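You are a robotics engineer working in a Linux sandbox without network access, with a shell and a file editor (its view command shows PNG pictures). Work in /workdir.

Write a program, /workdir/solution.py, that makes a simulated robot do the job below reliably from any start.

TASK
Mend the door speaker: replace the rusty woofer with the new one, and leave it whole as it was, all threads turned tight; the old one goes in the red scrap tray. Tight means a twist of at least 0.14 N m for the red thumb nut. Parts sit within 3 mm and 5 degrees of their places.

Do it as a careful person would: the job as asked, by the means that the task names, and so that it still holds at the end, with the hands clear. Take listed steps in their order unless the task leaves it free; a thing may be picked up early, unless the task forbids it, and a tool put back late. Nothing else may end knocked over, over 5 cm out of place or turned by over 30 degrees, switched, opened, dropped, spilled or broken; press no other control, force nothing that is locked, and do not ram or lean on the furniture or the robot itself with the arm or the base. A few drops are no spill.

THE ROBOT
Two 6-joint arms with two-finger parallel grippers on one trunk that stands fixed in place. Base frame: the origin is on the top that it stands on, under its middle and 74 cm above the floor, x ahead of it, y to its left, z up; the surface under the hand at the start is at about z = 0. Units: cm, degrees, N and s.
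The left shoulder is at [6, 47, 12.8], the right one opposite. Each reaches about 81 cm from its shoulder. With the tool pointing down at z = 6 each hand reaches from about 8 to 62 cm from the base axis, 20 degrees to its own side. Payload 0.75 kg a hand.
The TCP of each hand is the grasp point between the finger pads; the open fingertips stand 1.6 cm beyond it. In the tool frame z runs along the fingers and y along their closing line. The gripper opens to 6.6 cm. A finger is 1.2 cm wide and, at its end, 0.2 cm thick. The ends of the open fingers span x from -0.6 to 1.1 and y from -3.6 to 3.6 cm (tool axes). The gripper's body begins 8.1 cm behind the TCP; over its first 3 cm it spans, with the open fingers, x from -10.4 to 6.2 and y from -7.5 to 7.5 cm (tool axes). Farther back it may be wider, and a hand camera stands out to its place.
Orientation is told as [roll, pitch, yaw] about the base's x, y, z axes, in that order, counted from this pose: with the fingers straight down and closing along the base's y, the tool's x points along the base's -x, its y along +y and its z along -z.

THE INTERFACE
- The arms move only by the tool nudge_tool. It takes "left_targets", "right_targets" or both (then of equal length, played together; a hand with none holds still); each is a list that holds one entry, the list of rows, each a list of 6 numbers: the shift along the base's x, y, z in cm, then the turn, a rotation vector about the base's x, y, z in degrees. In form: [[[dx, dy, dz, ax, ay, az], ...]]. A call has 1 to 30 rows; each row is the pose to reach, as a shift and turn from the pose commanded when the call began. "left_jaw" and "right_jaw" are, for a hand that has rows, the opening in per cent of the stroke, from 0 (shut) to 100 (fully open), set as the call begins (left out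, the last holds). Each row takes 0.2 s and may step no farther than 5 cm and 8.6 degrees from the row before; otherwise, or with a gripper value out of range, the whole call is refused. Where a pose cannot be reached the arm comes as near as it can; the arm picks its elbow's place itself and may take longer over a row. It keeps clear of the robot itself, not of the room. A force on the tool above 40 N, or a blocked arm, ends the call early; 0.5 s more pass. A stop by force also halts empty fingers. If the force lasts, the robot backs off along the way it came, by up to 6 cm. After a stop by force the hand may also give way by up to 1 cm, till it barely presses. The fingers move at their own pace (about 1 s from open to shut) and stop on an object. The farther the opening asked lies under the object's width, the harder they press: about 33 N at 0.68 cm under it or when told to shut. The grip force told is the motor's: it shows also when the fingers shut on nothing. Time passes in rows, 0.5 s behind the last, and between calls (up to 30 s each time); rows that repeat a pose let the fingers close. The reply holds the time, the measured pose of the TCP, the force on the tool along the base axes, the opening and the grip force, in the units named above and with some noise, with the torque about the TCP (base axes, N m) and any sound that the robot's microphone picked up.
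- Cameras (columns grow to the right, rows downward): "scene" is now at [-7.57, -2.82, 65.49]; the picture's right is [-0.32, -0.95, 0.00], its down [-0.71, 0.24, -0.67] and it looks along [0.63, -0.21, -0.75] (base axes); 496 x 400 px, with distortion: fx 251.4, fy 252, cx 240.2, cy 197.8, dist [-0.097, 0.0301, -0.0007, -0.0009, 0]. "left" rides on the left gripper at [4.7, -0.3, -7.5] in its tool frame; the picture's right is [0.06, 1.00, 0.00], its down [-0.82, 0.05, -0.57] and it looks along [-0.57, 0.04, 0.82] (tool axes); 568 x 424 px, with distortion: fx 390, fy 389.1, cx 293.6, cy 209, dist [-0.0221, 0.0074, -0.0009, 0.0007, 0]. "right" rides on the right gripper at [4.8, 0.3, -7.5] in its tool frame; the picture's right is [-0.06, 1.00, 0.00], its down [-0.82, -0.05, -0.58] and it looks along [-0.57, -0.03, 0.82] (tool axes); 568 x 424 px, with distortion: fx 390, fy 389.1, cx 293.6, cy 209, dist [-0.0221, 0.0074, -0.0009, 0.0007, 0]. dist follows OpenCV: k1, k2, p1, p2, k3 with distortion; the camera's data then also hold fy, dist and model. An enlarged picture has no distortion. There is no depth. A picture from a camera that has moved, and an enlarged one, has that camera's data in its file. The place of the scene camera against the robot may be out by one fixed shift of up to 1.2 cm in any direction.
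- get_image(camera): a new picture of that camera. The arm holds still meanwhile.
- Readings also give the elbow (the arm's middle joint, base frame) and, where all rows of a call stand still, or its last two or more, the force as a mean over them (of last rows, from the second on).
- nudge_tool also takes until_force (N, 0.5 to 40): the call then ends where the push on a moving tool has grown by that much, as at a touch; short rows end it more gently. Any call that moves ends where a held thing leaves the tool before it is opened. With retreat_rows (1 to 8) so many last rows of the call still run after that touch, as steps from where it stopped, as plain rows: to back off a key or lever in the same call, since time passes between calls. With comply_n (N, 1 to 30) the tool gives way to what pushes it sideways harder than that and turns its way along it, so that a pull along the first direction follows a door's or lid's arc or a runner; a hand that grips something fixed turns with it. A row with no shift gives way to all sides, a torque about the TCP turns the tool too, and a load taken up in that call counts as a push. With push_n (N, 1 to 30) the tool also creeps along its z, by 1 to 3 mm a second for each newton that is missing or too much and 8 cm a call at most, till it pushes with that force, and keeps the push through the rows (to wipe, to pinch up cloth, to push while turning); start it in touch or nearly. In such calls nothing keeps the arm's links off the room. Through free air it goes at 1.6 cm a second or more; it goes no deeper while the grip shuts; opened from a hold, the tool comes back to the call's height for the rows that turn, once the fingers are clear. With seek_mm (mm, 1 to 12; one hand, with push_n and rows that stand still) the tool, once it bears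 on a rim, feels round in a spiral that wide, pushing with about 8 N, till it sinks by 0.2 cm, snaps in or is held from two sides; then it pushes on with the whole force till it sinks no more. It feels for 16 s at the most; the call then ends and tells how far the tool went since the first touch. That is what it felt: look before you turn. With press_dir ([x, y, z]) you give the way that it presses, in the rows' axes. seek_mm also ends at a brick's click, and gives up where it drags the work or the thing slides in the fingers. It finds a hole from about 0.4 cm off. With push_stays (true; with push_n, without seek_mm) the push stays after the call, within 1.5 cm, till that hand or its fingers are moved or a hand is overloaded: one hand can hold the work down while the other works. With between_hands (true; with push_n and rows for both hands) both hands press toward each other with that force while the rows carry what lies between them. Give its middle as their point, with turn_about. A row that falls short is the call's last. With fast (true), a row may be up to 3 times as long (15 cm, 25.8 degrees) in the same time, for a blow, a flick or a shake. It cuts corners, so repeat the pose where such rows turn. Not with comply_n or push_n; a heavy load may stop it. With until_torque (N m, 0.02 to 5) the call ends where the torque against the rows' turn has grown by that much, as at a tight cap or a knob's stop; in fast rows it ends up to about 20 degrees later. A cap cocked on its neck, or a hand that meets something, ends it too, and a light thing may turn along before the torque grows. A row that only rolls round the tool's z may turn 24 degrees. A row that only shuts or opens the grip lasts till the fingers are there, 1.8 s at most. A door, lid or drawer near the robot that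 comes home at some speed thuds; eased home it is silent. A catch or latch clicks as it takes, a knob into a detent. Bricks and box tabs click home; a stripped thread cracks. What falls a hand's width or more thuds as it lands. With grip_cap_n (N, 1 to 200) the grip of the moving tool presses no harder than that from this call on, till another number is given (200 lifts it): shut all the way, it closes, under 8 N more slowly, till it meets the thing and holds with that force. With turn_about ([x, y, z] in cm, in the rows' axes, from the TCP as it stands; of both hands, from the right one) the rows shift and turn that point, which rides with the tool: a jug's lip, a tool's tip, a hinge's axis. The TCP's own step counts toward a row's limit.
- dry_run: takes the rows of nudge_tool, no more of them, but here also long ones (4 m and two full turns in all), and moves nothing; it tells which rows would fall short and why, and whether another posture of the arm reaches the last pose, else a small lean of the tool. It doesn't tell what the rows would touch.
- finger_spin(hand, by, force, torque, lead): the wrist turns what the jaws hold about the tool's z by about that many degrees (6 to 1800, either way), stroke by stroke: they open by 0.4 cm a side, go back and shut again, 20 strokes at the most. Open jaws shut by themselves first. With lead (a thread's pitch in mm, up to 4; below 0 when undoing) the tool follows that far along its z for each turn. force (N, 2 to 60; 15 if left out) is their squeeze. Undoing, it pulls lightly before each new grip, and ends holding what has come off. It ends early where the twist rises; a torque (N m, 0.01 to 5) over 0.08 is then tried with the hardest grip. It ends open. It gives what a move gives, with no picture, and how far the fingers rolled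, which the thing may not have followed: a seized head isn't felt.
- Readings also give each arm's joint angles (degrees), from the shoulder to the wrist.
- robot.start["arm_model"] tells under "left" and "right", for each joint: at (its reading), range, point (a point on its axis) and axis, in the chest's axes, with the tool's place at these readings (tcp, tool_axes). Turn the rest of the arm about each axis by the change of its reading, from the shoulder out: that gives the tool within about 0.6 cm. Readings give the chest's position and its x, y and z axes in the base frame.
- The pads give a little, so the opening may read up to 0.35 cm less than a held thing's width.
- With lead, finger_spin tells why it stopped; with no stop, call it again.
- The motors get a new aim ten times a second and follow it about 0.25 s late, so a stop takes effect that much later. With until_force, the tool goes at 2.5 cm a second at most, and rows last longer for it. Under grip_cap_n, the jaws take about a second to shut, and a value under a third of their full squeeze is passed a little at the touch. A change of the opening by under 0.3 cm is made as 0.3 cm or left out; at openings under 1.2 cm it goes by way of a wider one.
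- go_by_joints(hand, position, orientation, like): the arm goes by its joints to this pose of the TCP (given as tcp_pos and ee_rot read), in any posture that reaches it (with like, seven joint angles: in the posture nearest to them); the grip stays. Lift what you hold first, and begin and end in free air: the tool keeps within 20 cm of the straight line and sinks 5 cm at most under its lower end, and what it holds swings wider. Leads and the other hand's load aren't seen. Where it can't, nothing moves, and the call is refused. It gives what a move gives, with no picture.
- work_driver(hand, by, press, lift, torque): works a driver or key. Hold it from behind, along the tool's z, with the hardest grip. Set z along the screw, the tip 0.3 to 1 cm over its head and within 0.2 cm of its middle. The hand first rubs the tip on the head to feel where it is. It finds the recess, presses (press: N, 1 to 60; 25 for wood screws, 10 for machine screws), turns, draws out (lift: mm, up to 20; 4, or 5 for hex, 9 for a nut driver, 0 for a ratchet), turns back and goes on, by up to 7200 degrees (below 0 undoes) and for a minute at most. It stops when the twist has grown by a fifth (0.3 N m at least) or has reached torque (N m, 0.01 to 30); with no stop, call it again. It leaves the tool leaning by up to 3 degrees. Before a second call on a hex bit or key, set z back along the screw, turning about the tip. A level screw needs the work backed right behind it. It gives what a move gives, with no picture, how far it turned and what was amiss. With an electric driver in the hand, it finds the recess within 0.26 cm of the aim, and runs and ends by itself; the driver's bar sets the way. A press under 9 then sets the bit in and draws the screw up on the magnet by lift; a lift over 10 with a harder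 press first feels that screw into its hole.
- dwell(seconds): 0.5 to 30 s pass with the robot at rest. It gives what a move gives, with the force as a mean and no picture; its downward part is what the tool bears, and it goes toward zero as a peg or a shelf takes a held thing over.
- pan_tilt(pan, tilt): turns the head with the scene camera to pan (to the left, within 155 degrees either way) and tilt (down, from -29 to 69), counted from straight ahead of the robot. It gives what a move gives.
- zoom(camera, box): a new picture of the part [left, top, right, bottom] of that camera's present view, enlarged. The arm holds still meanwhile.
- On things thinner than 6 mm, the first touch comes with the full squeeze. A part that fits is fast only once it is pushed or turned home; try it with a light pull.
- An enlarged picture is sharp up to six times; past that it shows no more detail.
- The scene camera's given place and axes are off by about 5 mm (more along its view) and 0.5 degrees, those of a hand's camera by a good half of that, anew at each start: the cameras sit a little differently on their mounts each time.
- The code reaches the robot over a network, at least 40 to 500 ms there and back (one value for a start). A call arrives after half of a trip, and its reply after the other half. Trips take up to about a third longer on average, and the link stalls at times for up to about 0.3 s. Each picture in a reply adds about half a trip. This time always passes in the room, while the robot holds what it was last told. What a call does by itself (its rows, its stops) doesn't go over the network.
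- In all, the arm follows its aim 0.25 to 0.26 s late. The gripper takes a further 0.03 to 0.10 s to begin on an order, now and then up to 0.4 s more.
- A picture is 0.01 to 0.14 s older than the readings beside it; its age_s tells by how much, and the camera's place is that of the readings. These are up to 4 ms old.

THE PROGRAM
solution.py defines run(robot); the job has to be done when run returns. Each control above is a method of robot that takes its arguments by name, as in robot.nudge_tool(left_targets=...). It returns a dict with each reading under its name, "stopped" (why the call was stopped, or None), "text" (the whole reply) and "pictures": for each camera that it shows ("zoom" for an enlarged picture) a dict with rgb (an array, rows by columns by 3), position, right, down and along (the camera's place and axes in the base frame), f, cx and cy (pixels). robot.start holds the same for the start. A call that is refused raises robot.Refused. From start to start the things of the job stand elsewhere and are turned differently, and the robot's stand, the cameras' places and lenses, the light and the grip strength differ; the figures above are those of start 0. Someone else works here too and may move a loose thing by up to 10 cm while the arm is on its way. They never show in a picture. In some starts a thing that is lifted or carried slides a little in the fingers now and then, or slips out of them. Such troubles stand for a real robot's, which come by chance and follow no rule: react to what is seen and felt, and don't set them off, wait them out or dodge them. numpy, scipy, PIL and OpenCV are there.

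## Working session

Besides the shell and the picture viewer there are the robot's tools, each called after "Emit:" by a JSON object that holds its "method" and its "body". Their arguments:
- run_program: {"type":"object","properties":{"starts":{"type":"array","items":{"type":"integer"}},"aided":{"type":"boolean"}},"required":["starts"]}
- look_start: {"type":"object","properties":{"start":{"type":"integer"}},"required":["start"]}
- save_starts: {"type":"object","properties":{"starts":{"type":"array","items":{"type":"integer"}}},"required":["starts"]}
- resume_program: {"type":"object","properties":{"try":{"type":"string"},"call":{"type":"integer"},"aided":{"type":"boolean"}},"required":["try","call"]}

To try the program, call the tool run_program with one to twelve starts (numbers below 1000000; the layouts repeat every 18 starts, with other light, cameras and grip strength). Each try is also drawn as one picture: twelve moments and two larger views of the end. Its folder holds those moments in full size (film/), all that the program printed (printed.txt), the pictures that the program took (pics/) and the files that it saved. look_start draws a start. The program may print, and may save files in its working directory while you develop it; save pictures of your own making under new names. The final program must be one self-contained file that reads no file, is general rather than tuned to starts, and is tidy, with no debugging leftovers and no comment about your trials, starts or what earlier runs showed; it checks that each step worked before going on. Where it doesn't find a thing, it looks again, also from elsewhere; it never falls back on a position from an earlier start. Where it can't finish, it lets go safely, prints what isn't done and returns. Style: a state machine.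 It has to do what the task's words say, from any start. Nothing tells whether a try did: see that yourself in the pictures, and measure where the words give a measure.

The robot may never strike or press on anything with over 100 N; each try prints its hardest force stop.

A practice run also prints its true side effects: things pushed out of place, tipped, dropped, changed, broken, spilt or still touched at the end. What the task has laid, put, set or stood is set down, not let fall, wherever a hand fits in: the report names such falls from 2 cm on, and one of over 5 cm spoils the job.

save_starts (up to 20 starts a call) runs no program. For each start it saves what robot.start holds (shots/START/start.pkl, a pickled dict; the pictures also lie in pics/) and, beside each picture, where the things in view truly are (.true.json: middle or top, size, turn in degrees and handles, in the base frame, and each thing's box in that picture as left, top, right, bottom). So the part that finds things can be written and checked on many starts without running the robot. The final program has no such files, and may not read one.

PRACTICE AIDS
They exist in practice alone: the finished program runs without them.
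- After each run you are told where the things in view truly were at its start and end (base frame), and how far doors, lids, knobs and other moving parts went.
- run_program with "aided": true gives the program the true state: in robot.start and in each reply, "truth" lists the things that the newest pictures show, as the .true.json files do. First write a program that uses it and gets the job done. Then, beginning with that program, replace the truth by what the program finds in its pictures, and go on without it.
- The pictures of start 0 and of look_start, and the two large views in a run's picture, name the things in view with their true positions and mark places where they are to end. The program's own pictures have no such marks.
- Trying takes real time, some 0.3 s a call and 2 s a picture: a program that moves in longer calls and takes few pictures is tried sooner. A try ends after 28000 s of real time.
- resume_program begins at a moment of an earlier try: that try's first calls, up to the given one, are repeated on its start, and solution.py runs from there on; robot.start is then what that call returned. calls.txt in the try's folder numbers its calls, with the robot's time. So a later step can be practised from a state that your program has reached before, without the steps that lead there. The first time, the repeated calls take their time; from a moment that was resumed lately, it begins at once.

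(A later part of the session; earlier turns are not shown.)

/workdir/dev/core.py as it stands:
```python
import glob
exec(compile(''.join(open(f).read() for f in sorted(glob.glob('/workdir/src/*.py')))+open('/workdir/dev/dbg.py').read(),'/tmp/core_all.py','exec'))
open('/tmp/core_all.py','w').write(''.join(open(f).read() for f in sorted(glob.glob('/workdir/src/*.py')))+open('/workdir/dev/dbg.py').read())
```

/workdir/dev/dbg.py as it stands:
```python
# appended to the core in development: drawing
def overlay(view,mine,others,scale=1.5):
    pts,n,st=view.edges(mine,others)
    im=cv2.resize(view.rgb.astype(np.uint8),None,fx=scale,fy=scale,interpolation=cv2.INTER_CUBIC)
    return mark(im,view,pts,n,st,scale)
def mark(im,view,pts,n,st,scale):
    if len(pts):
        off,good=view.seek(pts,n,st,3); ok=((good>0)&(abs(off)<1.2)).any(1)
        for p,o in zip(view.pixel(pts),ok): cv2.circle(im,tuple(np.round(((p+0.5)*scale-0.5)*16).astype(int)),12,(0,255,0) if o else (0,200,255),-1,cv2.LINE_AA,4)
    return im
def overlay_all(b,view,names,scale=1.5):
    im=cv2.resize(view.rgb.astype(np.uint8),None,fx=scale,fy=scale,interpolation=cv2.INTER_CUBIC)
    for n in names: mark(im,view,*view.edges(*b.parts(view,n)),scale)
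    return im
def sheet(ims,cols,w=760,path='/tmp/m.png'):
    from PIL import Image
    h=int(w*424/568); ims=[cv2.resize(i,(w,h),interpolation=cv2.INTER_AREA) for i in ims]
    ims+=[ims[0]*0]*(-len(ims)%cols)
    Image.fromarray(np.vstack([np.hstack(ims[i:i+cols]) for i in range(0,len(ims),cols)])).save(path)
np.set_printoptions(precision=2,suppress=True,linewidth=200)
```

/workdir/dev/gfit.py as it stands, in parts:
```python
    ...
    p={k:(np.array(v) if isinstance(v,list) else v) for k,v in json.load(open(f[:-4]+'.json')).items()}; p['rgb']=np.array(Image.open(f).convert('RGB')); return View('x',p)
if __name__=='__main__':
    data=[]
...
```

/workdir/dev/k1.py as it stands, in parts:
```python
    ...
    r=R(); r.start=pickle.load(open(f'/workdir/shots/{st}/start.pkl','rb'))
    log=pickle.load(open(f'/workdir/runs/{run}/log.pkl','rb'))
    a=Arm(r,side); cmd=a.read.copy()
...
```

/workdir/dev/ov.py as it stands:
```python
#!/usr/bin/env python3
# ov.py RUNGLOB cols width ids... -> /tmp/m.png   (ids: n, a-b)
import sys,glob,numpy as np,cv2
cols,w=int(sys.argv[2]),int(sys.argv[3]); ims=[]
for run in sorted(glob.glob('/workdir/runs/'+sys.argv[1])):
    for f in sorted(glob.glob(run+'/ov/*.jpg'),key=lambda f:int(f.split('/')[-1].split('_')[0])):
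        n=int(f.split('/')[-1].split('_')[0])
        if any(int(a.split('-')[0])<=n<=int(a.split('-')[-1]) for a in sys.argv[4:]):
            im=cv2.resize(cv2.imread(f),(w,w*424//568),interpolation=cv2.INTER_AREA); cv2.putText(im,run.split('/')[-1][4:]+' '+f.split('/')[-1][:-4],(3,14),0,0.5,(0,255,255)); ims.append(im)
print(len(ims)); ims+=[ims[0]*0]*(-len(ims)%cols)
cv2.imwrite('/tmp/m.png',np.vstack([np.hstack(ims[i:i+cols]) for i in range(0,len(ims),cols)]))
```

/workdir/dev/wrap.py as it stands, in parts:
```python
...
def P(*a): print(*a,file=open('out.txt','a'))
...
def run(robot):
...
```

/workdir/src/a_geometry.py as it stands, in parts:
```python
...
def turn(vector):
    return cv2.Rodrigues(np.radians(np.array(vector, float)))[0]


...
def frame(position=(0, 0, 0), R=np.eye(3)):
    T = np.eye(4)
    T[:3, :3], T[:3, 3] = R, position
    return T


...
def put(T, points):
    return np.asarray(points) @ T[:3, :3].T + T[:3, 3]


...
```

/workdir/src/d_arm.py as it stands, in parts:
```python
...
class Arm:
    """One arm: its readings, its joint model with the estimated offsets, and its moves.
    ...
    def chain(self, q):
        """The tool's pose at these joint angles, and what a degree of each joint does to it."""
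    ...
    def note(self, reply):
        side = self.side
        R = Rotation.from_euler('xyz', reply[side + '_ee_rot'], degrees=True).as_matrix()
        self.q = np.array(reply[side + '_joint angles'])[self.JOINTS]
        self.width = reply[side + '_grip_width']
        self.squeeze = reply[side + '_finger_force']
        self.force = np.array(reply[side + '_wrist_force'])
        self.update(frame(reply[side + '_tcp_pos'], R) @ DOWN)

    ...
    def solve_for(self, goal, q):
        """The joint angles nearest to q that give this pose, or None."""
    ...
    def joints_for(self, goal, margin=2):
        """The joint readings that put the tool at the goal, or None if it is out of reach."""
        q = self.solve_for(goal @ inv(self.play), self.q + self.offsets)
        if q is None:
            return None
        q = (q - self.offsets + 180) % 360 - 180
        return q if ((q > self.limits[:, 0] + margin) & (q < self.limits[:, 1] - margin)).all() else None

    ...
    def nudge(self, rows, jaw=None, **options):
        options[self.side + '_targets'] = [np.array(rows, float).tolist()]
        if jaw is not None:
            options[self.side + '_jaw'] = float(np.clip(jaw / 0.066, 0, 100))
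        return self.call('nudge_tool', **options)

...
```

View /workdir/runs/014_start1/film.png

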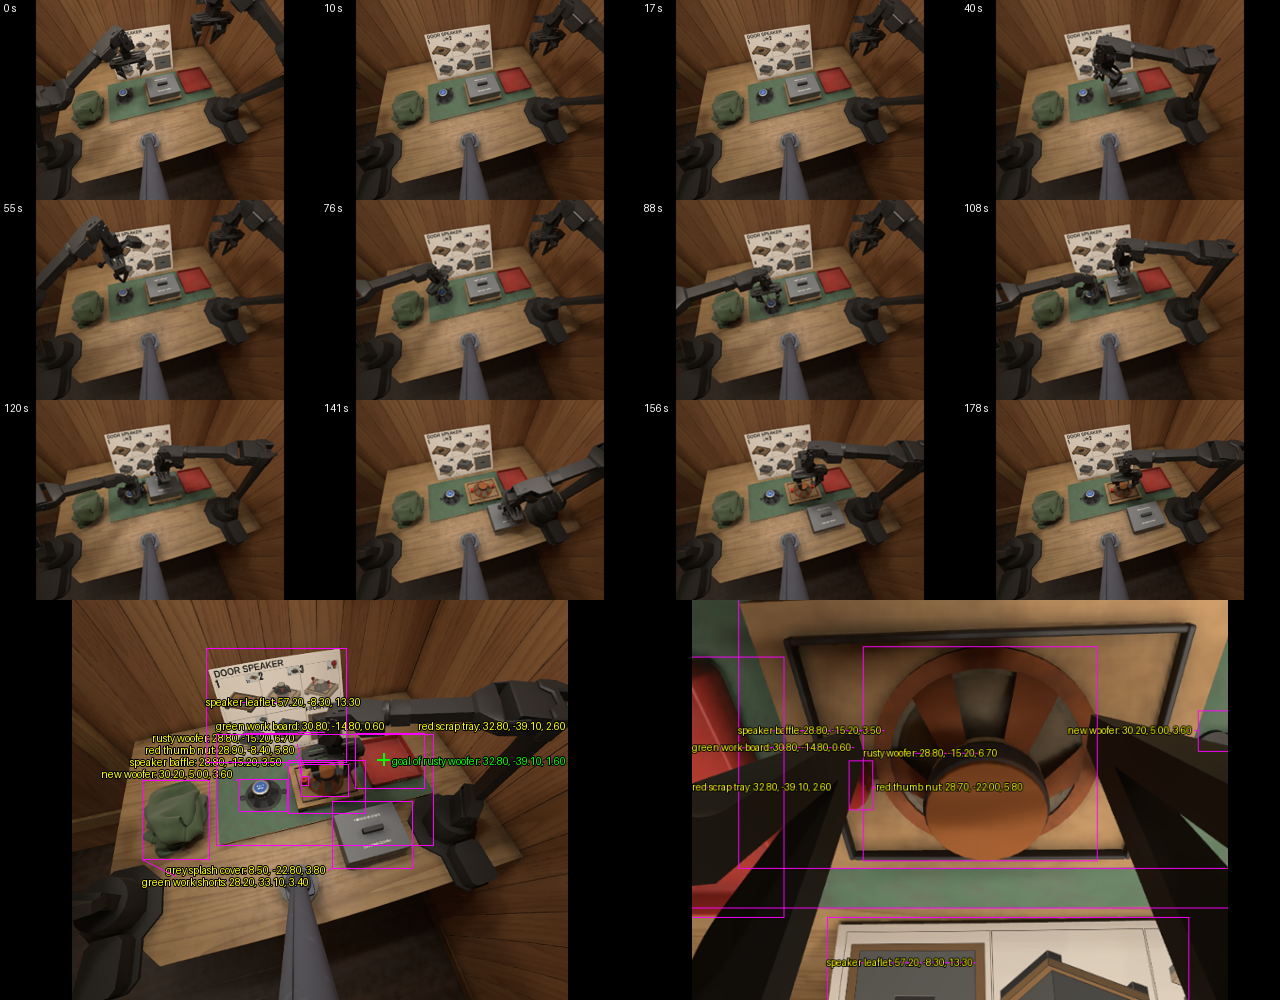

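```bash
cd /workdir && python3 -c "
import pickle
last=None
for n,name,k,r in pickle.load(open('runs/014_start1/log.pkl','rb')):
    t=[(a['centre'],a['yaw']) for a in r.get('truth') or [] if a['name']=='new woofer']
    if t and t!=last: print(n,name,r.get('time_s'),t,r.get('left_tcp_pos')); last=t
"
cat > dev/k2.py <<'E'
# fit the lead model: cmd - q = sag(q) + friction band
import sys,pickle,glob; sys.path.insert(0,'/workdir/dev')
from core import *
from scipy.optimize import least_squares
class R: pass
def levers(a,q):
    # torque arms (m) about each joint of unit weights at the elbow, the wrist and the TCP
    T=a.chest; P=[];A=[]
    for point,axis,angle in zip(a.points,a.axes,q-a.zero):
        P.append(put(T,point));A.append(T[:3,:3]@axis); Rm=turn(axis*angle); T=T@frame(point-Rm@point,Rm)
    T=T@a.tip; P=np.array(P);A=np.array(A)
    out=np.zeros((3,6))
    for i,(p,last) in enumerate(((P[2],2),(P[4],4),(T[:3,3],6))):
        out[i,:last]=(np.cross(p-P,[0,0,-1])*A).sum(1)[:last]/100
    return out
def load(run,side):
    st=int(run.split('start')[1]); r=R(); r.start=pickle.load(open(f'/workdir/shots/{st%18}/start.pkl','rb'))
    log=pickle.load(open(f'{run}/log.pkl','rb'))
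    a=Arm(r,side); cmd=a.read.copy(); calls=[]
    for n,name,k,rep in log:
        if side+'_targets' not in k: continue
        if 'push_n' in k or rep['stopped'] or 'out of reach' in rep['text']: break
        q0=a.q.copy(); q=q0.copy(); rows=[]
        for row in np.array(k[side+'_targets'][0]):
            T=frame(cmd[:3,3]+row[:3],turn(row[3:])@cmd[:3,:3]); q=a.solve_for(T,q); J=a.chain(q)[1]
            D=np.eye(6); D[3:,3:]=T[:3,:3]
            rows.append((q.copy(),solve(J,D),levers(a,q)))
        cmd=T; a.note(rep); w=rep[side+'_grip_width']; f=rep[side+'_finger_force']
        heavy=f>15 and w>5; 
        contact=abs(rep[side+'_wrist_force'][2])>14 or (f>15 and w>1 and not np.any(k[side+'_targets']))
        calls.append((n,q0,[np.array(x) for x in zip(*rows)],a.q.copy(),float(heavy),contact))
    return calls
if __name__=='__main__':
    data={(run,s):load(run,s) for run in sorted(glob.glob('/workdir/runs/014*')) for s in ('left','right')}
    pickle.dump(data,open('/tmp/k2.pkl','wb'))
    for key,calls in data.items():
        print(key[0][-10:],key[1])
        for n,q0,(Q,D,L),q1,heavy,contact in calls:
            d=Q[-1]-Q[max(0,len(Q)-5)] if len(Q)>4 else q1-q0
            if abs(q1-q0).max()>1.5: print(n,'dq',(q1-q0).round(1),'last',np.sign(d.round(2)).astype(int),'lead',Q[-1]-q1,'lev',L[-1][:,1],L[-1][2,2].round(2),heavy,int(contact))
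E
python3 dev/k2.py | head -64
```

```text
1 nudge_tool 6.0 [([32.2, 9.3, 3.6], -44.0)] [26.71, 42.26, 29.89]
39 nudge_tool 75.6 [([32.0, 9.7, 4.4], -44.0)] [32.47, 10.25, 6.38]
41 nudge_tool 77.0 [([32.1, 9.6, 5.0], -44.0)] [32.59, 10.14, 6.97]
42 nudge_tool 80.1 [([23.8, 5.5, 5.3], -89.0)] [24.48, 6.22, 7.28]
44 nudge_tool 81.9 [([23.4, 5.3, 3.9], -90.0)] [23.97, 6.06, 5.92]
45 nudge_tool 83.4 [([23.3, 5.4, 3.6], -89.0)] [23.94, 6.07, 5.62]
52 nudge_tool 96.8 [([30.2, 5.0, 3.6], -94.0)] [28.98, -0.84, 7.93]
014_start0 left
1 dq [ 13.6 -22.1   3.7  -0.5  17.3  13.8] last [ 1 -1 -1 -1  1  1] lead [ 0.02 -1.    0.39  0.31 -0.19 -0.01] lev [-0.08  0.21  0.21] 0.3 0.0 0
25 dq [ 45.4  54.  -61.8   0.5  10.6 -29.2] last [ 1  1 -1  0  1 -1] lead [ 0.43  0.07 -0.24 -0.11  0.16 -0.19] lev [0.19 0.47 0.46] 0.27 0.0 0
27 dq [11.5 12.2 -9.6 -3.  -3.2 58.9] last [ 1  1 -1 -1  1  1] lead [ 0.02 -0.69  1.25  0.45 -0.69  0.05] lev [0.23 0.52 0.52] 0.28 0.0 0
29 dq [-19.4 -15.3  51.2   0.6 -35.9 -89. ] last [-1 -1  1  1 -1 -1] lead [ 0.18 -1.7   0.05 -0.53 -0.28  0.37] lev [0.17 0.46 0.46] 0.29 0.0 0
31 dq [-0.3 -0.1  2.6 -0.  -3.9 -0.1] last [-1 -1  1 -1 -1 -1] lead [ 0.15 -1.58  0.12 -0.85 -0.21  0.52] lev [0.17 0.46 0.46] 0.29 0.0 0
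33 dq [-0.2  1.5  2.8  0.  -3.9 -0. ] last [-1  1  1 -1 -1  1] lead [ 0.33  0.89 -0.36 -0.98 -0.1   0.81] lev [0.19 0.46 0.46] 0.27 0.0 0
38 dq [ 0.  -0.1 -1.7  0.2  2.4 -0.5] last [ 1 -1 -1  1  1 -1] lead [ 0.35 -2.3  -0.96 -0.66  0.13  0.77] lev [0.18 0.46 0.47] 0.29 1.0 0
41 dq [ 29.9   4.4  -7.5  -1.4   6.4 130.3] last [ 1  1 -1  1  1  1] lead [-0.15 -0.34 -0.4   0.87 -0.65 -0.19] lev [0.2  0.49 0.48] 0.28 1.0 0
42 dq [-0.2 -0.3  5.8  1.8 -8.6 -0.4] last [-1 -1  1  1 -1 -1] lead [-0.53 -2.23  0.64  1.19 -1.1  -1.02] lev [0.19 0.48 0.48] 0.29 1.0 0
44 dq [-0.3 -1.1  2.1  0.4 -2.4 -0.7] last [-1 -1  1  1 -1 -1] lead [-0.65 -2.21  0.24  1.19 -0.63 -1.02] lev [0.19 0.47 0.48] 0.29 1.0 0
48 dq [-0.  -2.9 -3.6  0.   6.7  0.1] last [ 0 -1 -1 -1  1  1] lead [-0.55 -2.22 -0.54  0.84 -0.19 -0.64] lev [0.18 0.47 0.48] 0.3 0.0 0
50 dq [-0.2 -1.1 -2.9  0.   4.  -0. ] last [-1 -1 -1  1  1 -1] lead [-0.38 -2.23 -0.49  0.75 -0.22 -0.42] lev [0.17 0.47 0.48] 0.31 0.0 0
51 dq [-27.6  -8.4   3.5  18.1 -16.3  56.7] last [-1 -1 -1  1 -1  1] lead [-0.25 -2.75  1.4   1.33 -2.57 -0.99] lev [0.13 0.43 0.52] 0.38 0.0 0
52 dq [  2.9  10.6   1.2   4.4 -13.6  -3.9] last [ 1  1 -1  1 -1 -1] lead [ 0.08 -0.12  0.68  1.78 -2.28 -1.58] lev [0.19 0.47 0.56] 0.37 0.0 0
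54 dq [ 0.8  4.  -2.1  0.8 -2.  -0.7] last [0 0 0 0 0 0] lead [ 0.13 -0.27  0.6   1.68 -2.34 -1.39] lev [0.21 0.49 0.58] 0.37 0.0 0
61 dq [ 0.4  1.7 -1.  -0.  -0.4  0. ] last [ 1  1 -1 -1 -1  1] lead [ 0.04 -0.18  0.23  1.35 -1.75 -1.44] lev [0.22 0.49 0.58] 0.37 0.0 0
014_start0 right
2 dq [-23.  -15.7  27.4   0.5 -12.5 -22.5] last [-1 -1  1  1 -1 -1] lead [ 0.3  -0.67  0.21 -0.3  -0.22 -0.06] lev [-0.08  0.21  0.21] 0.3 0.0 0
14 dq [ 53.   26.5 -24.8  -0.8   0.   52.7] last [ 1  1 -1 -1  1  1] lead [ 0.    0.59 -0.66  0.17  0.03  0.03] lev [0.06 0.36 0.35] 0.29 0.0 0
16 dq [-18.6  -8.7  17.1  -1.7 -11.4 -84.6] last [-1 -1  1 -1 -1 -1] lead [ 0.08 -1.1  -0.12 -0.6  -0.3  -0.08] lev [0.01 0.31 0.32] 0.31 0.0 0
18 dq [ 16.7  33.7 -39.6  -1.4   7.7 135.9] last [ 1  1 -1  1  1  1] lead [-0.28  0.36 -0.96  0.76 -0.09 -0.07] lev [0.18 0.48 0.48] 0.3 0.0 0
20 dq [ -48.   -50.    46.9    1.4    1.1 -107.7] last [-1 -1  1  1  1 -1] lead [ 0.12 -0.58 -0.16 -0.19  0.21 -0.03] lev [-0.08  0.22  0.23] 0.3 0.0 0
56 dq [ 36.3  40.8 -21.1  -1.2 -18.3 126.5] last [ 1  1 -1 -1 -1  1] lead [-0.3   0.11 -0.42  0.92 -0.95 -0.13] lev [0.14 0.44 0.44] 0.3 0.0 0
58 dq [-0.2 -0.   3.6  0.6 -4.7  0.4] last [-1 -1  1  1 -1  1] lead [-0.3  -1.75  0.17  0.65 -1.05 -0.33] lev [0.13 0.43 0.44] 0.31 0.0 0
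60 dq [ 0.2  0.6  3.6 -0.4 -4.7  0.2] last [ 1  1  1 -1 -1  1] lead [-0.35  0.39 -0.1   0.86 -0.59 -0.91] lev [0.14 0.43 0.44] 0.3 0.0 0
64 dq [ 0.   0.5 -0.9 -0.1  1.5  0.2] last [ 1  1 -1 -1  1  1] lead [-0.25 -0.85 -0.88  0.92  0.24 -0.66] lev [0.14 0.43 0.44] 0.3 0.0 1
65 dq [ 0.1  0.2 -2.  -0.2  3.4  0.2] last [ 1  1 -1 -1  1  1] lead [-0.32 -1.54 -0.47  1.17 -1.05 -0.91] lev [0.14 0.43 0.44] 0.3 0.0 0
73 dq [ 0.  -1.6 -9.6  0.1  9.6 -0.4] last [ 1 -1 -1 -1  1  1] lead [-0.4  -2.41 -0.21  0.87 -0.83 -0.21] lev [0.13 0.43 0.44] 0.31 0.0 0
74 dq [ 14.6 -25.3  31.9  -1.   -7.2  15.2] last [ 1 -1  1 -1 -1  1] lead [-0.37 -1.98  0.65  0.55 -1.3  -0.37] lev [-0.    0.29  0.31] 0.31 0.0 0
75 dq [ 10.5  -5.3  21.2  -0.2 -16.5  11.1] last [ 1 -1  1 -1 -1  1] lead [-0.71 -1.22  0.68  0.76 -1.73 -0.77] lev [-0.03  0.25  0.26] 0.29 0.0 0
76 dq [-0.7  2.   2.5  0.6 -4.5 -0.6] last [-1  1  1  1 -1 -1] lead [-0.81  0.57  0.24  0.85 -1.32 -1.16] lev [-0.01  0.25  0.26] 0.27 0.0 0
78 dq [-0.3  3.1  0.5  0.1 -1.7 -0.7] last [ 0  1  1 -1 -1 -1] lead [-0.49  0.28  0.48  0.45 -1.66 -0.54] lev [0.01 0.26 0.26] 0.26 0.0 0
82 dq [ 0.6 -5.  -4.9  0.   9.3  0.1] last [-1 -1 -1  1  1 -1] lead [-0.9  -1.11 -0.35  0.86 -0.95 -1.12] lev [-0.02  0.26  0.27] 0.29 0.0 0
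84 dq [ -17.    18.6  -36.     2.7   18.2 -107.7] last [-1  1 -1 -1  1 -1] lead [-0.3   1.04 -1.46  0.46  0.86 -0.42] lev [0.09 0.38 0.38] 0.3 0.0 0
86 dq [ -3.5  21.3 -25.4  -1.4   3.9  86.2] last [-1  1 -1 -1  1  1] lead [-0.42  0.04 -0.45  0.91 -0.55 -0.18] lev [0.18 0.48 0.49] 0.31 0.0 0
88 dq [  -9.2  -16.8   24.3    0.1   -7.3 -149.3] last [-1 -1  1 -1 -1 -1] lead [ 0.09 -1.4  -0.43 -0.56  0.19 -0.06] lev [0.1  0.39 0.4 ] 0.31 0.0 0
89 dq [ -3.5  -4.5   5.1  -0.   -1.  -42.9] last [-1 -1  1 -1 -1 -1] lead [ 0.53 -1.6   0.1  -1.04 -0.57  0.57] lev [0.07 0.37 0.38] 0.31 0.0 0
91 dq [ 12.6   5.1   0.6  -0.8  -4.9 102.3] last [ 1  1 -1  1 -1  1] lead [-0.05  0.71 -1.04  0.13  0.09 -0.02] lev [0.11 0.4  0.4 ] 0.29 0.0 0
014_start1 left
1 dq [-51.3 -66.6  75.    1.   -9.6 -50.8] last [-1 -1  1  0  1 -1] lead [ 1.31 -0.72  2.05 -1.07 -1.61  0.81] lev [-0.08  0.21  0.21] 0.29 0.0 0
25 dq [ 52.2  51.6 -57.5  -0.7   7.7 -22.6] last [ 1  1 -1 -1  1 -1] lead [ 0.6  -0.64  2.29 -1.47 -1.96 -0.25] lev [0.18 0.46 0.46] 0.28 0.0 0
27 dq [10.2 13.  -9.9 -3.2  0.2 53.6] last [ 1  1 -1 -1  1  1] lead [ 0.16  0.89 -0.34 -0.52 -0.02  0.29] lev [0.23 0.52 0.5 ] 0.27 0.0 0
29 dq [-18.6 -13.3  46.2   0.3 -33.1  57.7] last [-1  1  1  1 -1  1] lead [-0.48 -0.8  -0.2   0.84 -0.48 -0.04] lev [0.18 0.47 0.46] 0.28 0.0 0
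32 dq [-0.   0.8  2.   0.3 -2.9  0.1] last [-1  1  1  1 -1  1] lead [-0.25  1.57 -0.44  0.98 -0.41 -0.48] lev [0.19 0.47 0.46] 0.27 0.0 0
34 dq [ 0.3  1.4  2.6 -0.3 -4.   0.1] last [ 1  1  1 -1 -1 -1] lead [-0.49  1.78 -0.88  0.99 -0.19 -0.78] lev [0.2  0.47 0.46] 0.26 0.0 0
39 dq [-0.1 -0.8 -0.3  0.   1.8 -0.1] last [-1 -1 -1  1  1 -1] lead [-0.5  -0.88 -2.06  0.93  0.59 -0.68] lev [0.18 0.47 0.46] 0.28 1.0 0
42 dq [ 10.6  -1.6   2.    2.   -0.6 -35.7] last [ 1  1 -1  1  1 -1] lead [ 0.16 -0.63 -1.42  0.31  0.36 -0.38] lev [0.17 0.46 0.45] 0.28 1.0 0
44 dq [ 1.1  0.7  1.6 -1.  -2.5  0.4] last [ 1  1  1 -1 -1  1] lead [ 0.08  1.66 -1.32 -0.02  0.4   0.11] lev [0.19 0.46 0.45] 0.26 1.0 0
48 dq [-0.1 -2.6 -5.3 -0.2  7.9  0.2] last [ 0 -1 -1 -1  1  1] lead [ 0.   -0.74 -0.9   0.01  0.03  0.02] lev [0.17 0.46 0.45] 0.29 0.0 0
50 dq [ 0.  -0.9 -2.6 -0.   3.2 -0.1] last [ 1 -1 -1 -1  1 -1] lead [-0.01 -0.54 -0.81  0.04 -0.12  0.16] lev [0.16 0.46 0.45] 0.29 0.0 0
51 dq [ -9.3  -8.7   6.2  16.  -20.3  74.5] last [-1 -1  1  1 -1  1] lead [-1.04 -1.38  1.29  2.68 -1.85 -2.47] lev [0.12 0.41 0.49] 0.37 0.0 0
52 dq [  1.7  11.6   1.8   5.1 -13.6  -4.6] last [ 1  1 -1  1 -1 -1] lead [-0.35  1.24 -0.48  3.44 -1.32 -3.32] lev [0.18 0.46 0.54] 0.35 0.0 0
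54 dq [ 1.2  3.5 -2.2  1.1 -2.5 -0.8] last [0 0 0 0 0 0] lead [-0.34  1.22 -0.77  2.99 -0.98 -2.87] lev [0.2  0.47 0.55] 0.35 0.0 0
63 dq [ 0.3  1.7 -1.3 -0.6  0.5  0.7] last [ 1  1 -1 -1  1  1] lead [-0.35  1.44 -1.15  2.78 -0.31 -2.52] lev [0.21 0.48 0.55] 0.35 0.0 0
014_start1 right
2 dq [-22.2 -14.4  27.1   0.3 -13.7 -21.8] last [-1 -1  1  1 -1 -1] lead [-0.19 -0.47  0.21 -0.07 -0.36 -0.51] lev [-0.08  0.21  0.21] 0.3 0.0 0
14 dq [ 61.2  21.3 -18.6  -1.1  -0.9  61.5] last [ 1  1 -1 -1  1  1] lead [-0.07  0.3  -0.59  0.28  0.18 -0.08] lev [0.03 0.33 0.32] 0.29 0.0 0
16 dq [-24.  -10.8  16.    2.6  -6.2 -86. ] last [-1 -1  1  1 -1 -1] lead [ 0.06 -0.67  0.39 -0.3  -0.64 -0.23] lev [-0.03  0.27  0.27] 0.3 0.0 0
18 dq [ 16.2  35.7 -36.1  -1.4   3.  135.7] last [ 1  1 -1  0  1  1] lead [-0.21 -0.2  -0.28  0.61 -0.58  0.03] lev [0.16 0.45 0.45] 0.29 0.0 0
20 dq [ -52.6  -45.1   37.4    1.5    5.4 -112.2] last [-1 -1 -1 -1  1 -1] lead [ 0.31 -0.56 -0.3  -0.32  0.    0.15] lev [-0.08  0.21  0.21] 0.29 0.0 0
57 dq [ 40.6  36.  -13.7  -1.  -20.5 131.1] last [ 1  1 -1 -1 -1  1] lead [-0.22 -0.15 -0.17  0.7  -1.01 -0.35] lev [0.11 0.41 0.4 ] 0.29 0.0 0
59 dq [ 0.2 -0.1  3.3  0.3 -4.6 -0.4] last [ 1 -1  1  1 -1 -1] lead [-0.32 -1.58  0.48  0.75 -1.17 -0.29] lev [0.1 0.4 0.4] 0.3 0.0 0
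61 dq [ 0.   1.1  3.7  0.1 -4.6  0.4] last [-1  1  1  1 -1  1] lead [-0.49  0.23  0.28  0.76 -1.01 -0.42] lev [0.12 0.4  0.4 ] 0.28 0.0 0
```

```bash
cd /workdir && cat > dev/k3.py <<'E'
import pickle,numpy as np,sys
from scipy.optimize import least_squares
np.set_printoptions(precision=2,suppress=True,linewidth=200)
data=pickle.load(open('/tmp/k2.pkl','rb')); keys=list(data)
def sim(p,d0,calls,k=1):
    b,c,g,h,v=p[:6],p[6:12],p[12:18],p[18:24],p[24:30]
    out=[]
    for n,q0,(Q,D,L),q1,heavy,contact in calls:
        C=Q+D@d0; tau=L[:,0]*0.5+L[:,1]*1.0+L[:,2]*0.3*1   # nominal
        sag=g*tau+h*heavy*L[:,2]; band=k*(b+c*np.abs(tau+0.3*heavy*L[:,2]))
        q=q0.copy()
        for i in range(len(C)): q=np.clip(q,C[i]+sag[i]-band[i],C[i]+sag[i]+band[i])
        q=q+v*np.tanh((q1-q0)/8)
        out.append((q-q1)*(0 if contact else 1))
    return np.array(out)
def res(x):
    p=x[:30]; r=[]
    for i,key in enumerate(keys):
        y=x[30+7*i:37+7*i]; r+= [sim(p,y[:6],data[key],1+y[6]).ravel(),y[:6]*0.05,y[6:]*0.5]
    return np.concatenate(r+[p*0.05])
x=np.r_[[0.08,0.5,0.27,0.13,0.15,0.15],[0,0.8,0.1,0,0,0],np.zeros(18),np.zeros(7*len(keys))]
s=least_squares(res,x,loss='soft_l1',f_scale=0.2,diff_step=None,max_nfev=25); x=s.x
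for n,i in zip('b c g h v'.split(),range(0,30,6)): print(n,x[i:i+6])
for i,key in enumerate(keys):
    y=x[30+7*i:37+7*i]; r=sim(x[:30],y[:6],data[key],1+y[6]); print(key[0][-7:],key[1],y,'rms',r.std(0))
i=1; key=keys[i]; y=x[30+7*i:37+7*i]; r=sim(x[:30],y[:6],data[key],1+y[6])
for c,e in zip(data[key],r): print(c[0],len(c[2][0]),(c[3]-c[1]).round(1),e)
E
time python3 dev/k3.py
```

```text
b [0.14 0.26 0.47 0.09 0.21 0.17]
c [ 0.    1.19 -0.15  2.97  4.45  0.  ]
g [ 0.    2.06  0.9   1.36 -0.04  0.  ]
h [-0.    0.71  0.93  1.41  1.94 -0.  ]
v [-0.   -0.09  0.02 -0.15 -0.01 -0.05]
_start0 left [ 0.03  0.03  0.6  -0.1  -0.89  0.    0.  ] rms [0.08 0.18 0.29 0.1  0.22 0.14]
_start0 right [-0.12 -0.13  0.31 -0.36 -0.71 -0.02  0.12] rms [0.15 0.13 0.19 0.15 0.18 0.19]
_start1 left [-0.15  0.17  1.23  1.25 -0.62  0.05  0.  ] rms [0.11 0.13 0.19 0.15 0.19 0.2 ]
_start1 right [-0.16 -0.05  0.39 -0.43 -0.63 -0.07  0.01] rms [0.15 0.17 0.17 0.1  0.17 0.18]
_start7 left [-0.08  0.13  1.21  1.32 -0.7   0.01  0.07] rms [0.08 0.16 0.14 0.18 0.18 0.2 ]
_start7 right [-0.09 -0.12  0.64 -0.79 -0.61  0.02 -0.04] rms [0.1  0.19 0.2  0.13 0.2  0.18]
2 10 [-23.  -15.7  27.4   0.5 -12.5 -22.5] [ 0.03 -0.14 -0.03 -0.2   0.04 -0.23]
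10 2 [-0.  -0.3  0.2 -0.  -0.1 -0.2] [ 0.03  0.02 -0.24  0.02  0.09 -0.05]
12 2 [-0.1 -0.  -0.   0.   0.  -0.1] [ 0.05  0.    0.02 -0.   -0.02  0.  ]
14 19 [ 53.   26.5 -24.8  -0.8   0.   52.7] [ 0.22 -0.08  0.29 -0.22 -0.35  0.03]
16 18 [-18.6  -8.7  17.1  -1.7 -11.4 -84.6] [-0.12 -0.02 -0.12  0.13 -0.05 -0.24]
18 30 [ 16.7  33.7 -39.6  -1.4   7.7 135.9] [-0.04  0.18 -0.24  0.02  0.08 -0.08]
20 25 [ -48.   -50.    46.9    1.4    1.1 -107.7] [-0.16 -0.01 -0.36 -0.06 -0.05 -0.24]
56 27 [ 36.3  40.8 -21.1  -1.2 -18.3 126.5] [-0.1  -0.06  0.17  0.27  0.03  0.08]
58 4 [-0.2 -0.   3.6  0.6 -4.7  0.4] [ 0.24  0.02 -0.14 -0.26 -0.04  0.01]
60 4 [ 0.2  0.6  3.6 -0.4 -4.7  0.2] [-0.14  0.22 -0.32  0.17  0.37 -0.22]
63 2 [-0.1  0.1  0.2  0.  -0.3 -0.5] [ 0.  0. -0. -0.  0.  0.]
64 4 [ 0.   0.5 -0.9 -0.1  1.5  0.2] [-0. -0. -0.  0.  0. -0.]
65 4 [ 0.1  0.2 -2.  -0.2  3.4  0.2] [-0.07 -0.18  0.17  0.29 -0.57 -0.19]
66 4 [ 0.1 -0.1 -1.2  0.2  1.4 -0.3] [-0.09  0.06 -0.35  0.07  0.12  0.02]
73 6 [ 0.  -1.6 -9.6  0.1  9.6 -0.4] [-0.   -0.17  0.24  0.01 -0.3   0.36]
74 16 [ 14.6 -25.3  31.9  -1.   -7.2  15.2] [ 0.04 -0.38  0.07 -0.02  0.03  0.03]
75 12 [ 10.5  -5.3  21.2  -0.2 -16.5  11.1] [-0.2  -0.01  0.08  0.16 -0.2  -0.08]
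76 4 [-0.7  2.   2.5  0.6 -4.5 -0.6] [ 0.02  0.23 -0.32  0.04  0.19  0.01]
78 5 [-0.3  3.1  0.5  0.1 -1.7 -0.7] [ 0.31 -0.11 -0.06 -0.13 -0.16  0.64]
79 3 [-0.   0.3  0.3 -0.  -0.9  0. ] [ 0.  0.  0. -0. -0.  0.]
80 2 [ 0.3  0.2  0.3 -0.1 -0.4  0.5] [ 0.06  0.03 -0.05 -0.1  -0.06  0.29]
81 2 [-0.1  0.  -0.  -0.3 -0.1  0.1] [0.15 0.02 0.05 0.24 0.01 0.21]
82 7 [ 0.6 -5.  -4.9  0.   9.3  0.1] [-0.39  0.15 -0.05  0.09  0.03 -0.04]
84 23 [ -17.    18.6  -36.     2.7   18.2 -107.7] [ 0.11  0.2  -0.16 -0.05  0.25  0.08]
86 23 [ -3.5  21.3 -25.4  -1.4   3.9  86.2] [ 0.08  0.02  0.03  0.3   0.01 -0.09]
88 30 [  -9.2  -16.8   24.3    0.1   -7.3 -149.3] [ 0.02  0.05 -0.02  0.04  0.12 -0.17]
89 14 [ -3.5  -4.5   5.1  -0.   -1.  -42.9] [ 0.26 -0.02  0.01 -0.11 -0.    0.17]
91 23 [ 12.6   5.1   0.6  -0.8  -4.9 102.3] [-0.01 -0.15  0.45 -0.14 -0.15 -0.02]
real	0m12.267s
user	0m13.859s
sys	0m0.071s
```

```bash
cd /workdir && cat > dev/k3.py <<'E'
import pickle,numpy as np,sys
from scipy.optimize import least_squares
np.set_printoptions(precision=2,suppress=True,linewidth=200)
data=pickle.load(open('/tmp/k2.pkl','rb')); keys=list(data)
def sim(p,d0,calls):
    b=p[:6]; c2,g2,g3,o2,o3,h,gw,o5=p[6:14]
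    out=[]
    for n,q0,(Q,D,L),q1,heavy,contact in calls:
        C=Q+D@d0; l=L[:,2]
        sag=np.array([0,g2,g3,gw,gw,0])*l+[0,o2,0,0,o5,0]+h*heavy*l; band=b+np.array([0,c2,0,0,0,0])*l
        q=q0.copy()
        for i in range(len(C)): q=np.clip(q,C[i]+sag[i]-band[i],C[i]+sag[i]+band[i])
        out.append((q-q1)*(0 if contact else 1))
    return np.array(out)
N=14
def res(x):
    p=x[:N]; r=[]
    for i,key in enumerate(keys):
        y=x[N+6*i:N+6+6*i]; r+= [sim(p,y,data[key]).ravel(),y*0.05]
    return np.concatenate(r+[p*0.02])
x=np.r_[[0.08,0.2,0.27,0.13,0.15,0.15],2,3,1,0,0,1,0,0,np.zeros(6*len(keys))]
s=least_squares(res,x,loss='soft_l1',f_scale=0.2,diff_step=None,max_nfev=25); x=s.x
print(x[:6],'c2,g2,g3,o2,o3,h,gw,o5',x[6:N])
for i,key in enumerate(keys):
    y=x[N+6*i:N+6+6*i]; r=sim(x[:N],y,data[key]); print(key[0][-7:],key[1],y,'rms',r.std(0))
E
time python3 dev/k3.py; python3 dev/ov.py '014_start[07]' 2 760 85-102
```

```text
[0.15 0.08 0.42 0.11 0.23 0.2 ] c2,g2,g3,o2,o3,h,gw,o5 [ 2.3   3.22  1.29 -0.12 -0.    0.79  1.45 -0.07]
_start0 left [ 0.04  0.03  0.62 -0.09 -0.88 -0.02] rms [0.08 0.19 0.27 0.11 0.21 0.15]
_start0 right [-0.12 -0.14  0.35 -0.36 -0.7  -0.01] rms [0.14 0.15 0.19 0.14 0.18 0.2 ]
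_start1 left [-0.13  0.17  1.23  1.22 -0.62  0.03] rms [0.11 0.16 0.2  0.17 0.2  0.19]
_start1 right [-0.15 -0.05  0.42 -0.43 -0.63 -0.05] rms [0.15 0.16 0.17 0.1  0.17 0.18]
_start7 left [-0.07  0.14  1.24  1.3  -0.7  -0.02] rms [0.07 0.18 0.15 0.17 0.2  0.2 ]
_start7 right [-0.1  -0.12  0.66 -0.77 -0.61  0.01] rms [0.11 0.18 0.19 0.13 0.2  0.18]
10
real	0m5.137s
user	0m6.282s
sys	0m0.032s
```

View /tmp/m.png

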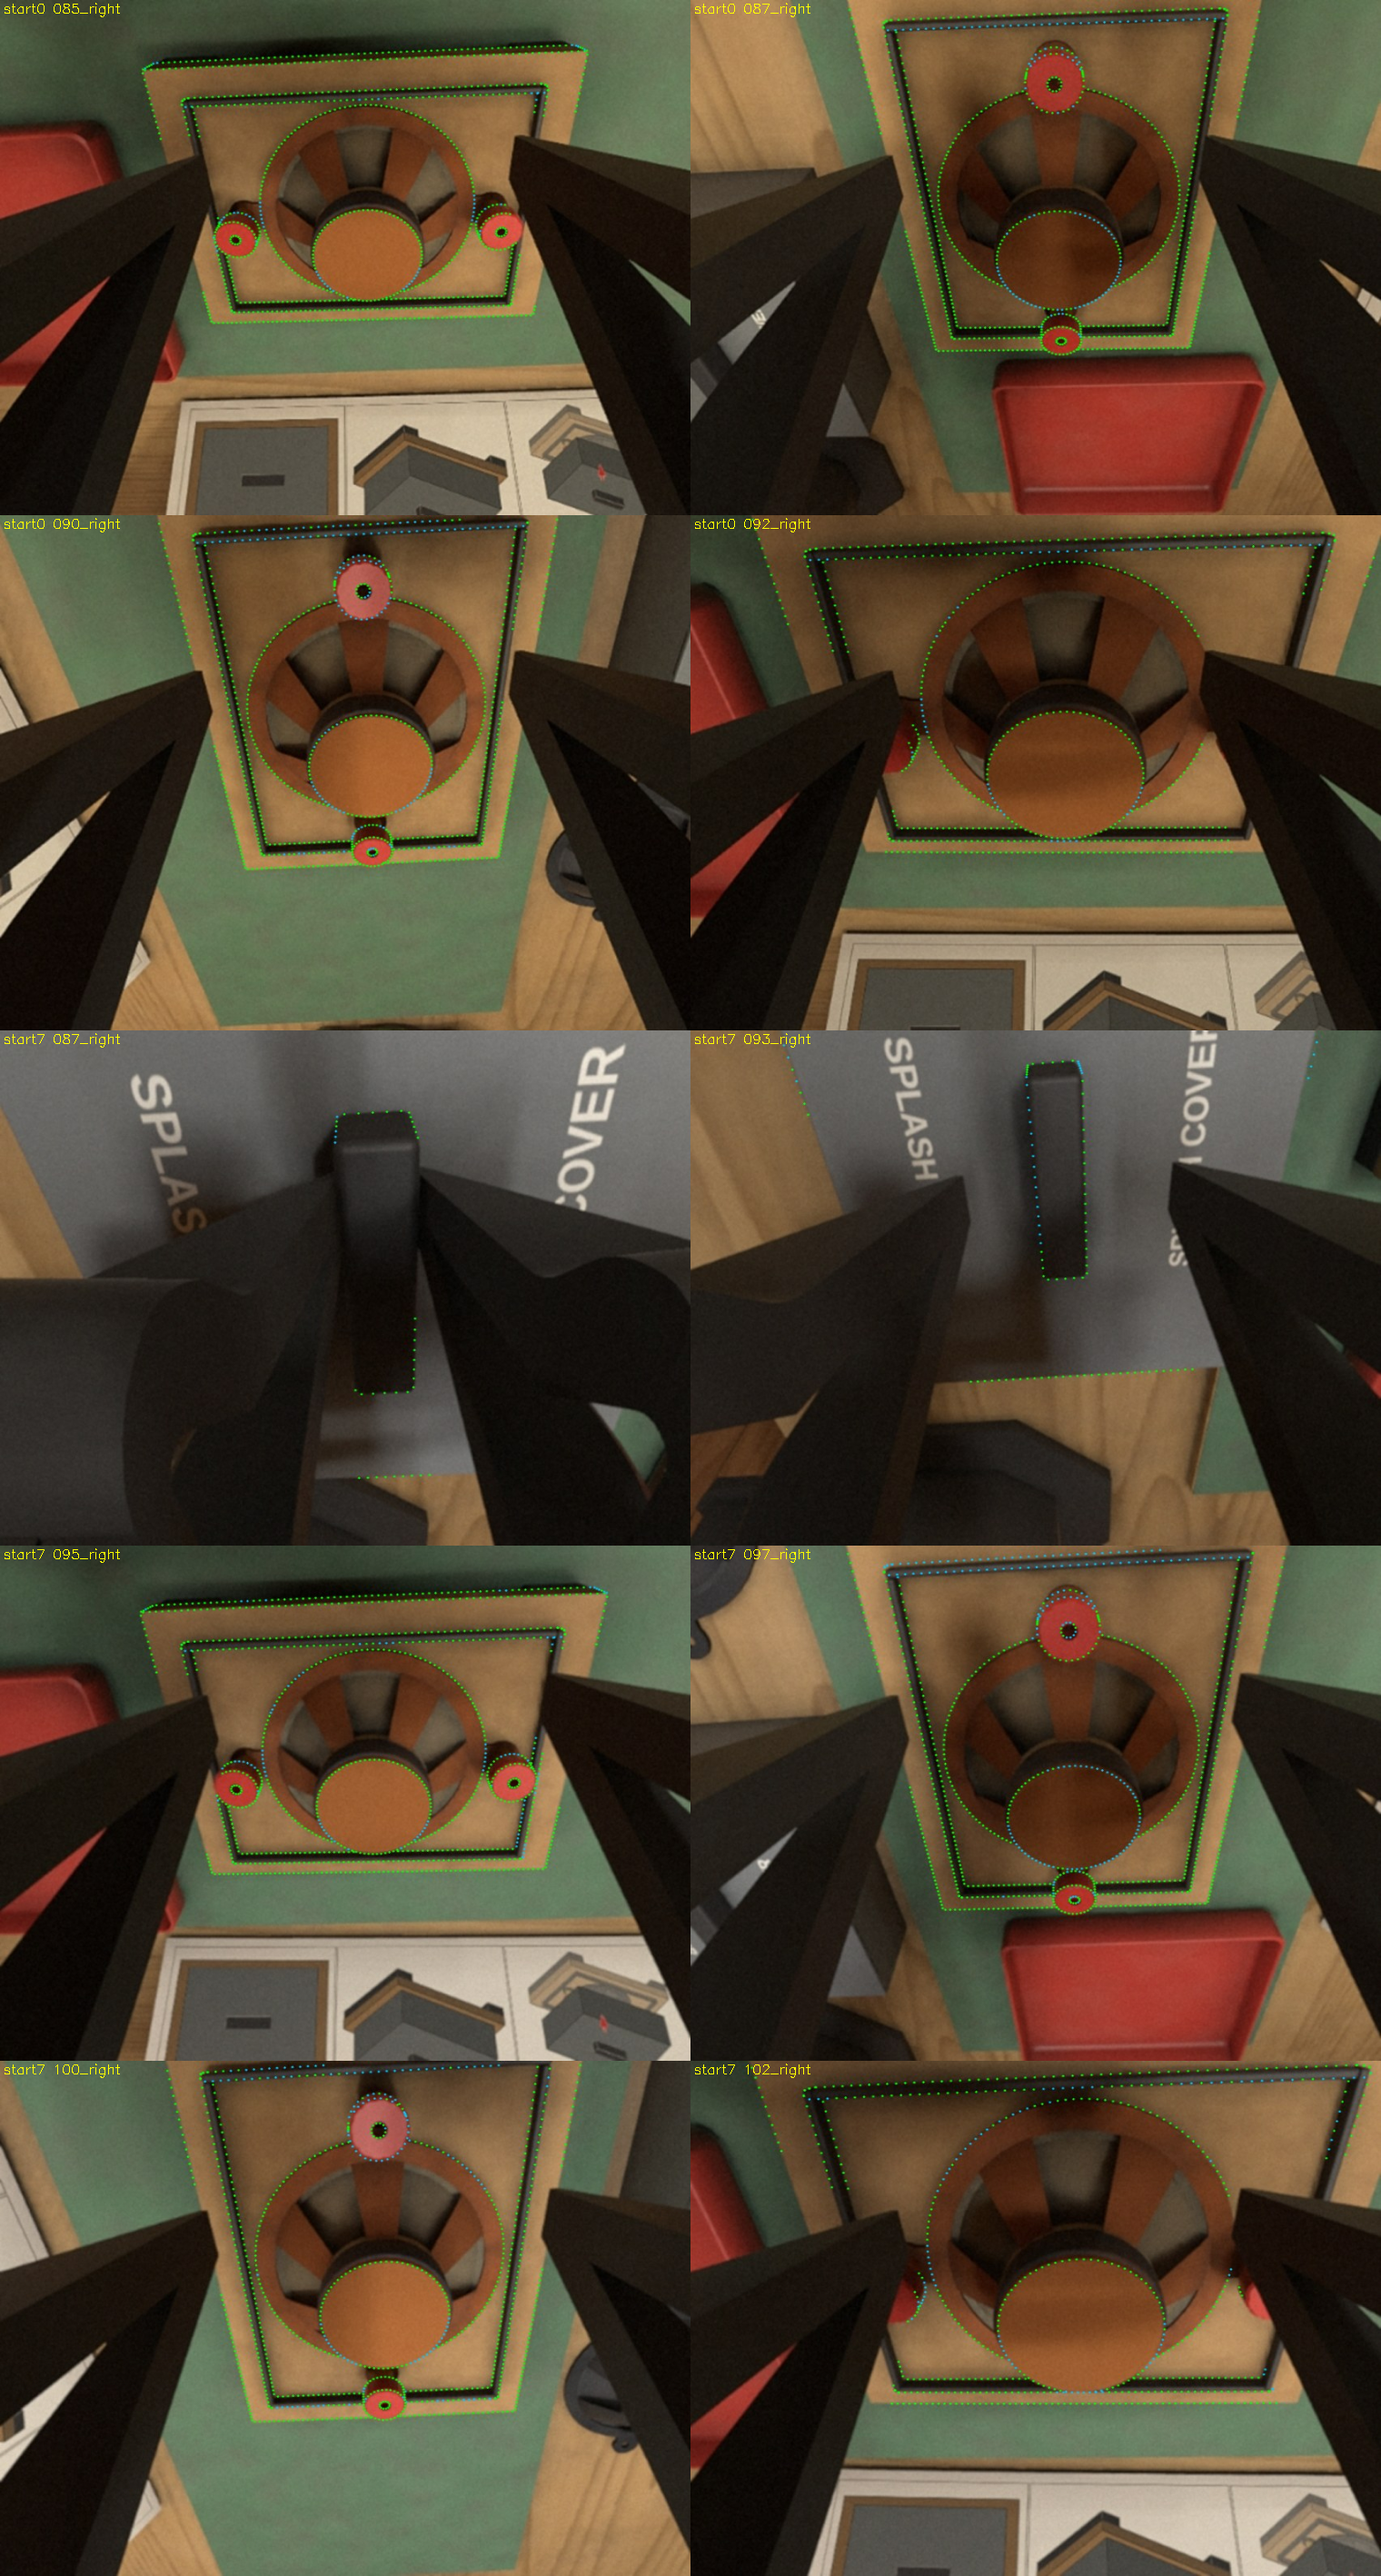

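```bash
cd /workdir && cat >> dev/k3.py <<'E'
import sys; sys.path.insert(0,'/workdir/dev')
from core import *
class R: pass
X={0:[],1:[]};Y=[];TT=[]
for i,(run,side) in enumerate(keys):
    st=int(run.split('start')[1]); r=R(); r.start=pickle.load(open(f'/workdir/shots/{st%18}/start.pkl','rb')); a=Arm(r,side)
    log={n:rep for n,_,_,rep in pickle.load(open(f'{run}/log.pkl','rb'))}
    d0=x[N+6*i:N+6+6*i]
    for n,q0,(Q,D,L),q1,heavy,contact in data[run,side]:
        lead=Q[-1]+D[-1]@d0-q1; T,J=a.chain(q1); rep=log[n]
        F=np.array(rep[side+'_wrist_force']); M=np.array(rep[side+'_wrist_torque'])
        Jm=J.copy(); Jm[:3]*=np.degrees(1)/100
        X[0].append(-Jm[:3].T@F); X[1].append(-Jm[3:].T@M); Y.append(lead); TT.append(-Jm[:3].T@F-Jm[3:].T@M)
Y=np.array(Y); A=np.array(X[0]); B=np.array(X[1]); TT=np.array(TT)
for j in range(6):
    for name,Z in (('tau',TT[:,[j]]),('F,M',np.c_[A[:,j],B[:,j]]),('F,M,F5',np.c_[A[:,j],B[:,j],A[:,4],A[:,3]]),('all',np.c_[A,B])):
        Z=np.c_[Z,np.ones(len(Z))]; p=np.linalg.lstsq(Z,Y[:,j],rcond=None)[0]; print(j,name,p,'sd',Y[:,j].std().round(2),'res',(Y[:,j]-Z@p).std().round(2))
E
python3 dev/k3.py | tail -24
```

```text
0 tau [0.17 0.01] sd 0.18 res 0.17
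0 F,M [ 0.16 -0.37  0.01] sd 0.18 res 0.17
0 F,M,F5 [ 0.08 -0.17 -0.03  0.25  0.  ] sd 0.18 res 0.16
0 all [ 0.08 -0.01 -0.01  0.28 -0.03 67.66 -1.39 -2.44 -2.44  0.04  4.77 -1.46 -0.  ] sd 0.18 res 0.15
1 tau [ 0.25 -0.93] sd 0.97 res 0.84
1 F,M [ 0.34  1.15 -0.86] sd 0.97 res 0.83
1 F,M,F5 [ 0.39  0.55 -0.48 -0.34 -0.89] sd 0.97 res 0.42
1 all [  0.2    0.4   -0.01  -0.58  -0.46 -79.53   0.44  -1.31  -1.31  -0.07   3.06  -0.31  -0.89] sd 0.97 res 0.42
2 tau [ 0.14 -0.35] sd 0.45 res 0.25
2 F,M [ 0.13  0.02 -0.36] sd 0.45 res 0.24
2 F,M,F5 [ 0.21  0.27 -0.14 -0.02 -0.34] sd 0.45 res 0.23
2 all [  0.02   0.06   0.15  -0.11  -0.05 -35.    -0.33   1.25   1.25  -0.05  -2.14  -0.04  -0.33] sd 0.45 res 0.22
3 tau [0.39 0.  ] sd 0.19 res 0.18
3 F,M [0.36 0.83 0.  ] sd 0.19 res 0.17
3 F,M,F5 [ 0.17  0.82 -0.    0.17  0.  ] sd 0.19 res 0.17
3 all [ -0.01  -0.    -0.01   0.35   0.02 -50.82  -1.21  -1.02  -1.02   0.73   2.01  -1.28  -0.  ] sd 0.19 res 0.17
4 tau [-0.04  0.01] sd 0.31 res 0.31
4 F,M [-0.02  0.64  0.04] sd 0.31 res 0.23
4 F,M,F5 [-0.01  0.64 -0.01 -0.28  0.04] sd 0.31 res 0.23
4 all [ 0.06 -0.01 -0.05 -0.33  0.03 16.47  3.17  2.35  2.35 -0.24 -4.31  2.48  0.03] sd 0.31 res 0.22
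5 tau [1.39 0.01] sd 0.27 res 0.26
5 F,M [49.96  1.43  0.01] sd 0.27 res 0.26
5 F,M,F5 [130.17   1.18  -0.03   0.1    0.01] sd 0.27 res 0.26
5 all [  0.08   0.    -0.01  -0.08  -0.03 125.05  -2.16  -5.44  -5.44  -0.5   10.73  -0.7    0.01] sd 0.27 res 0.25
```

```bash
cd /workdir && cat >> dev/k3.py <<'E'
print('----')
LL=np.array([L[-1][2] for k in keys for n,q0,(Q,D,L),q1,heavy,contact in data[k]]); HH=np.array([c[4] for k in keys for c in data[k]])
for j in (1,2):
    Z=np.c_[A[:,j],A[:,4],LL[:,j],HH,np.ones(len(A))]; p=np.linalg.lstsq(Z,Y[:,j],rcond=None)[0]; print(j,p,(Y[:,j]-Z@p).std())
E
python3 dev/k3.py | tail -3
```

```text
----
1 [ 0.33 -0.53 -2.56 -0.1   0.1 ] 0.3546333812015219
2 [ 0.16 -0.07 -1.88 -0.17  0.22] 0.2244375884485618
```

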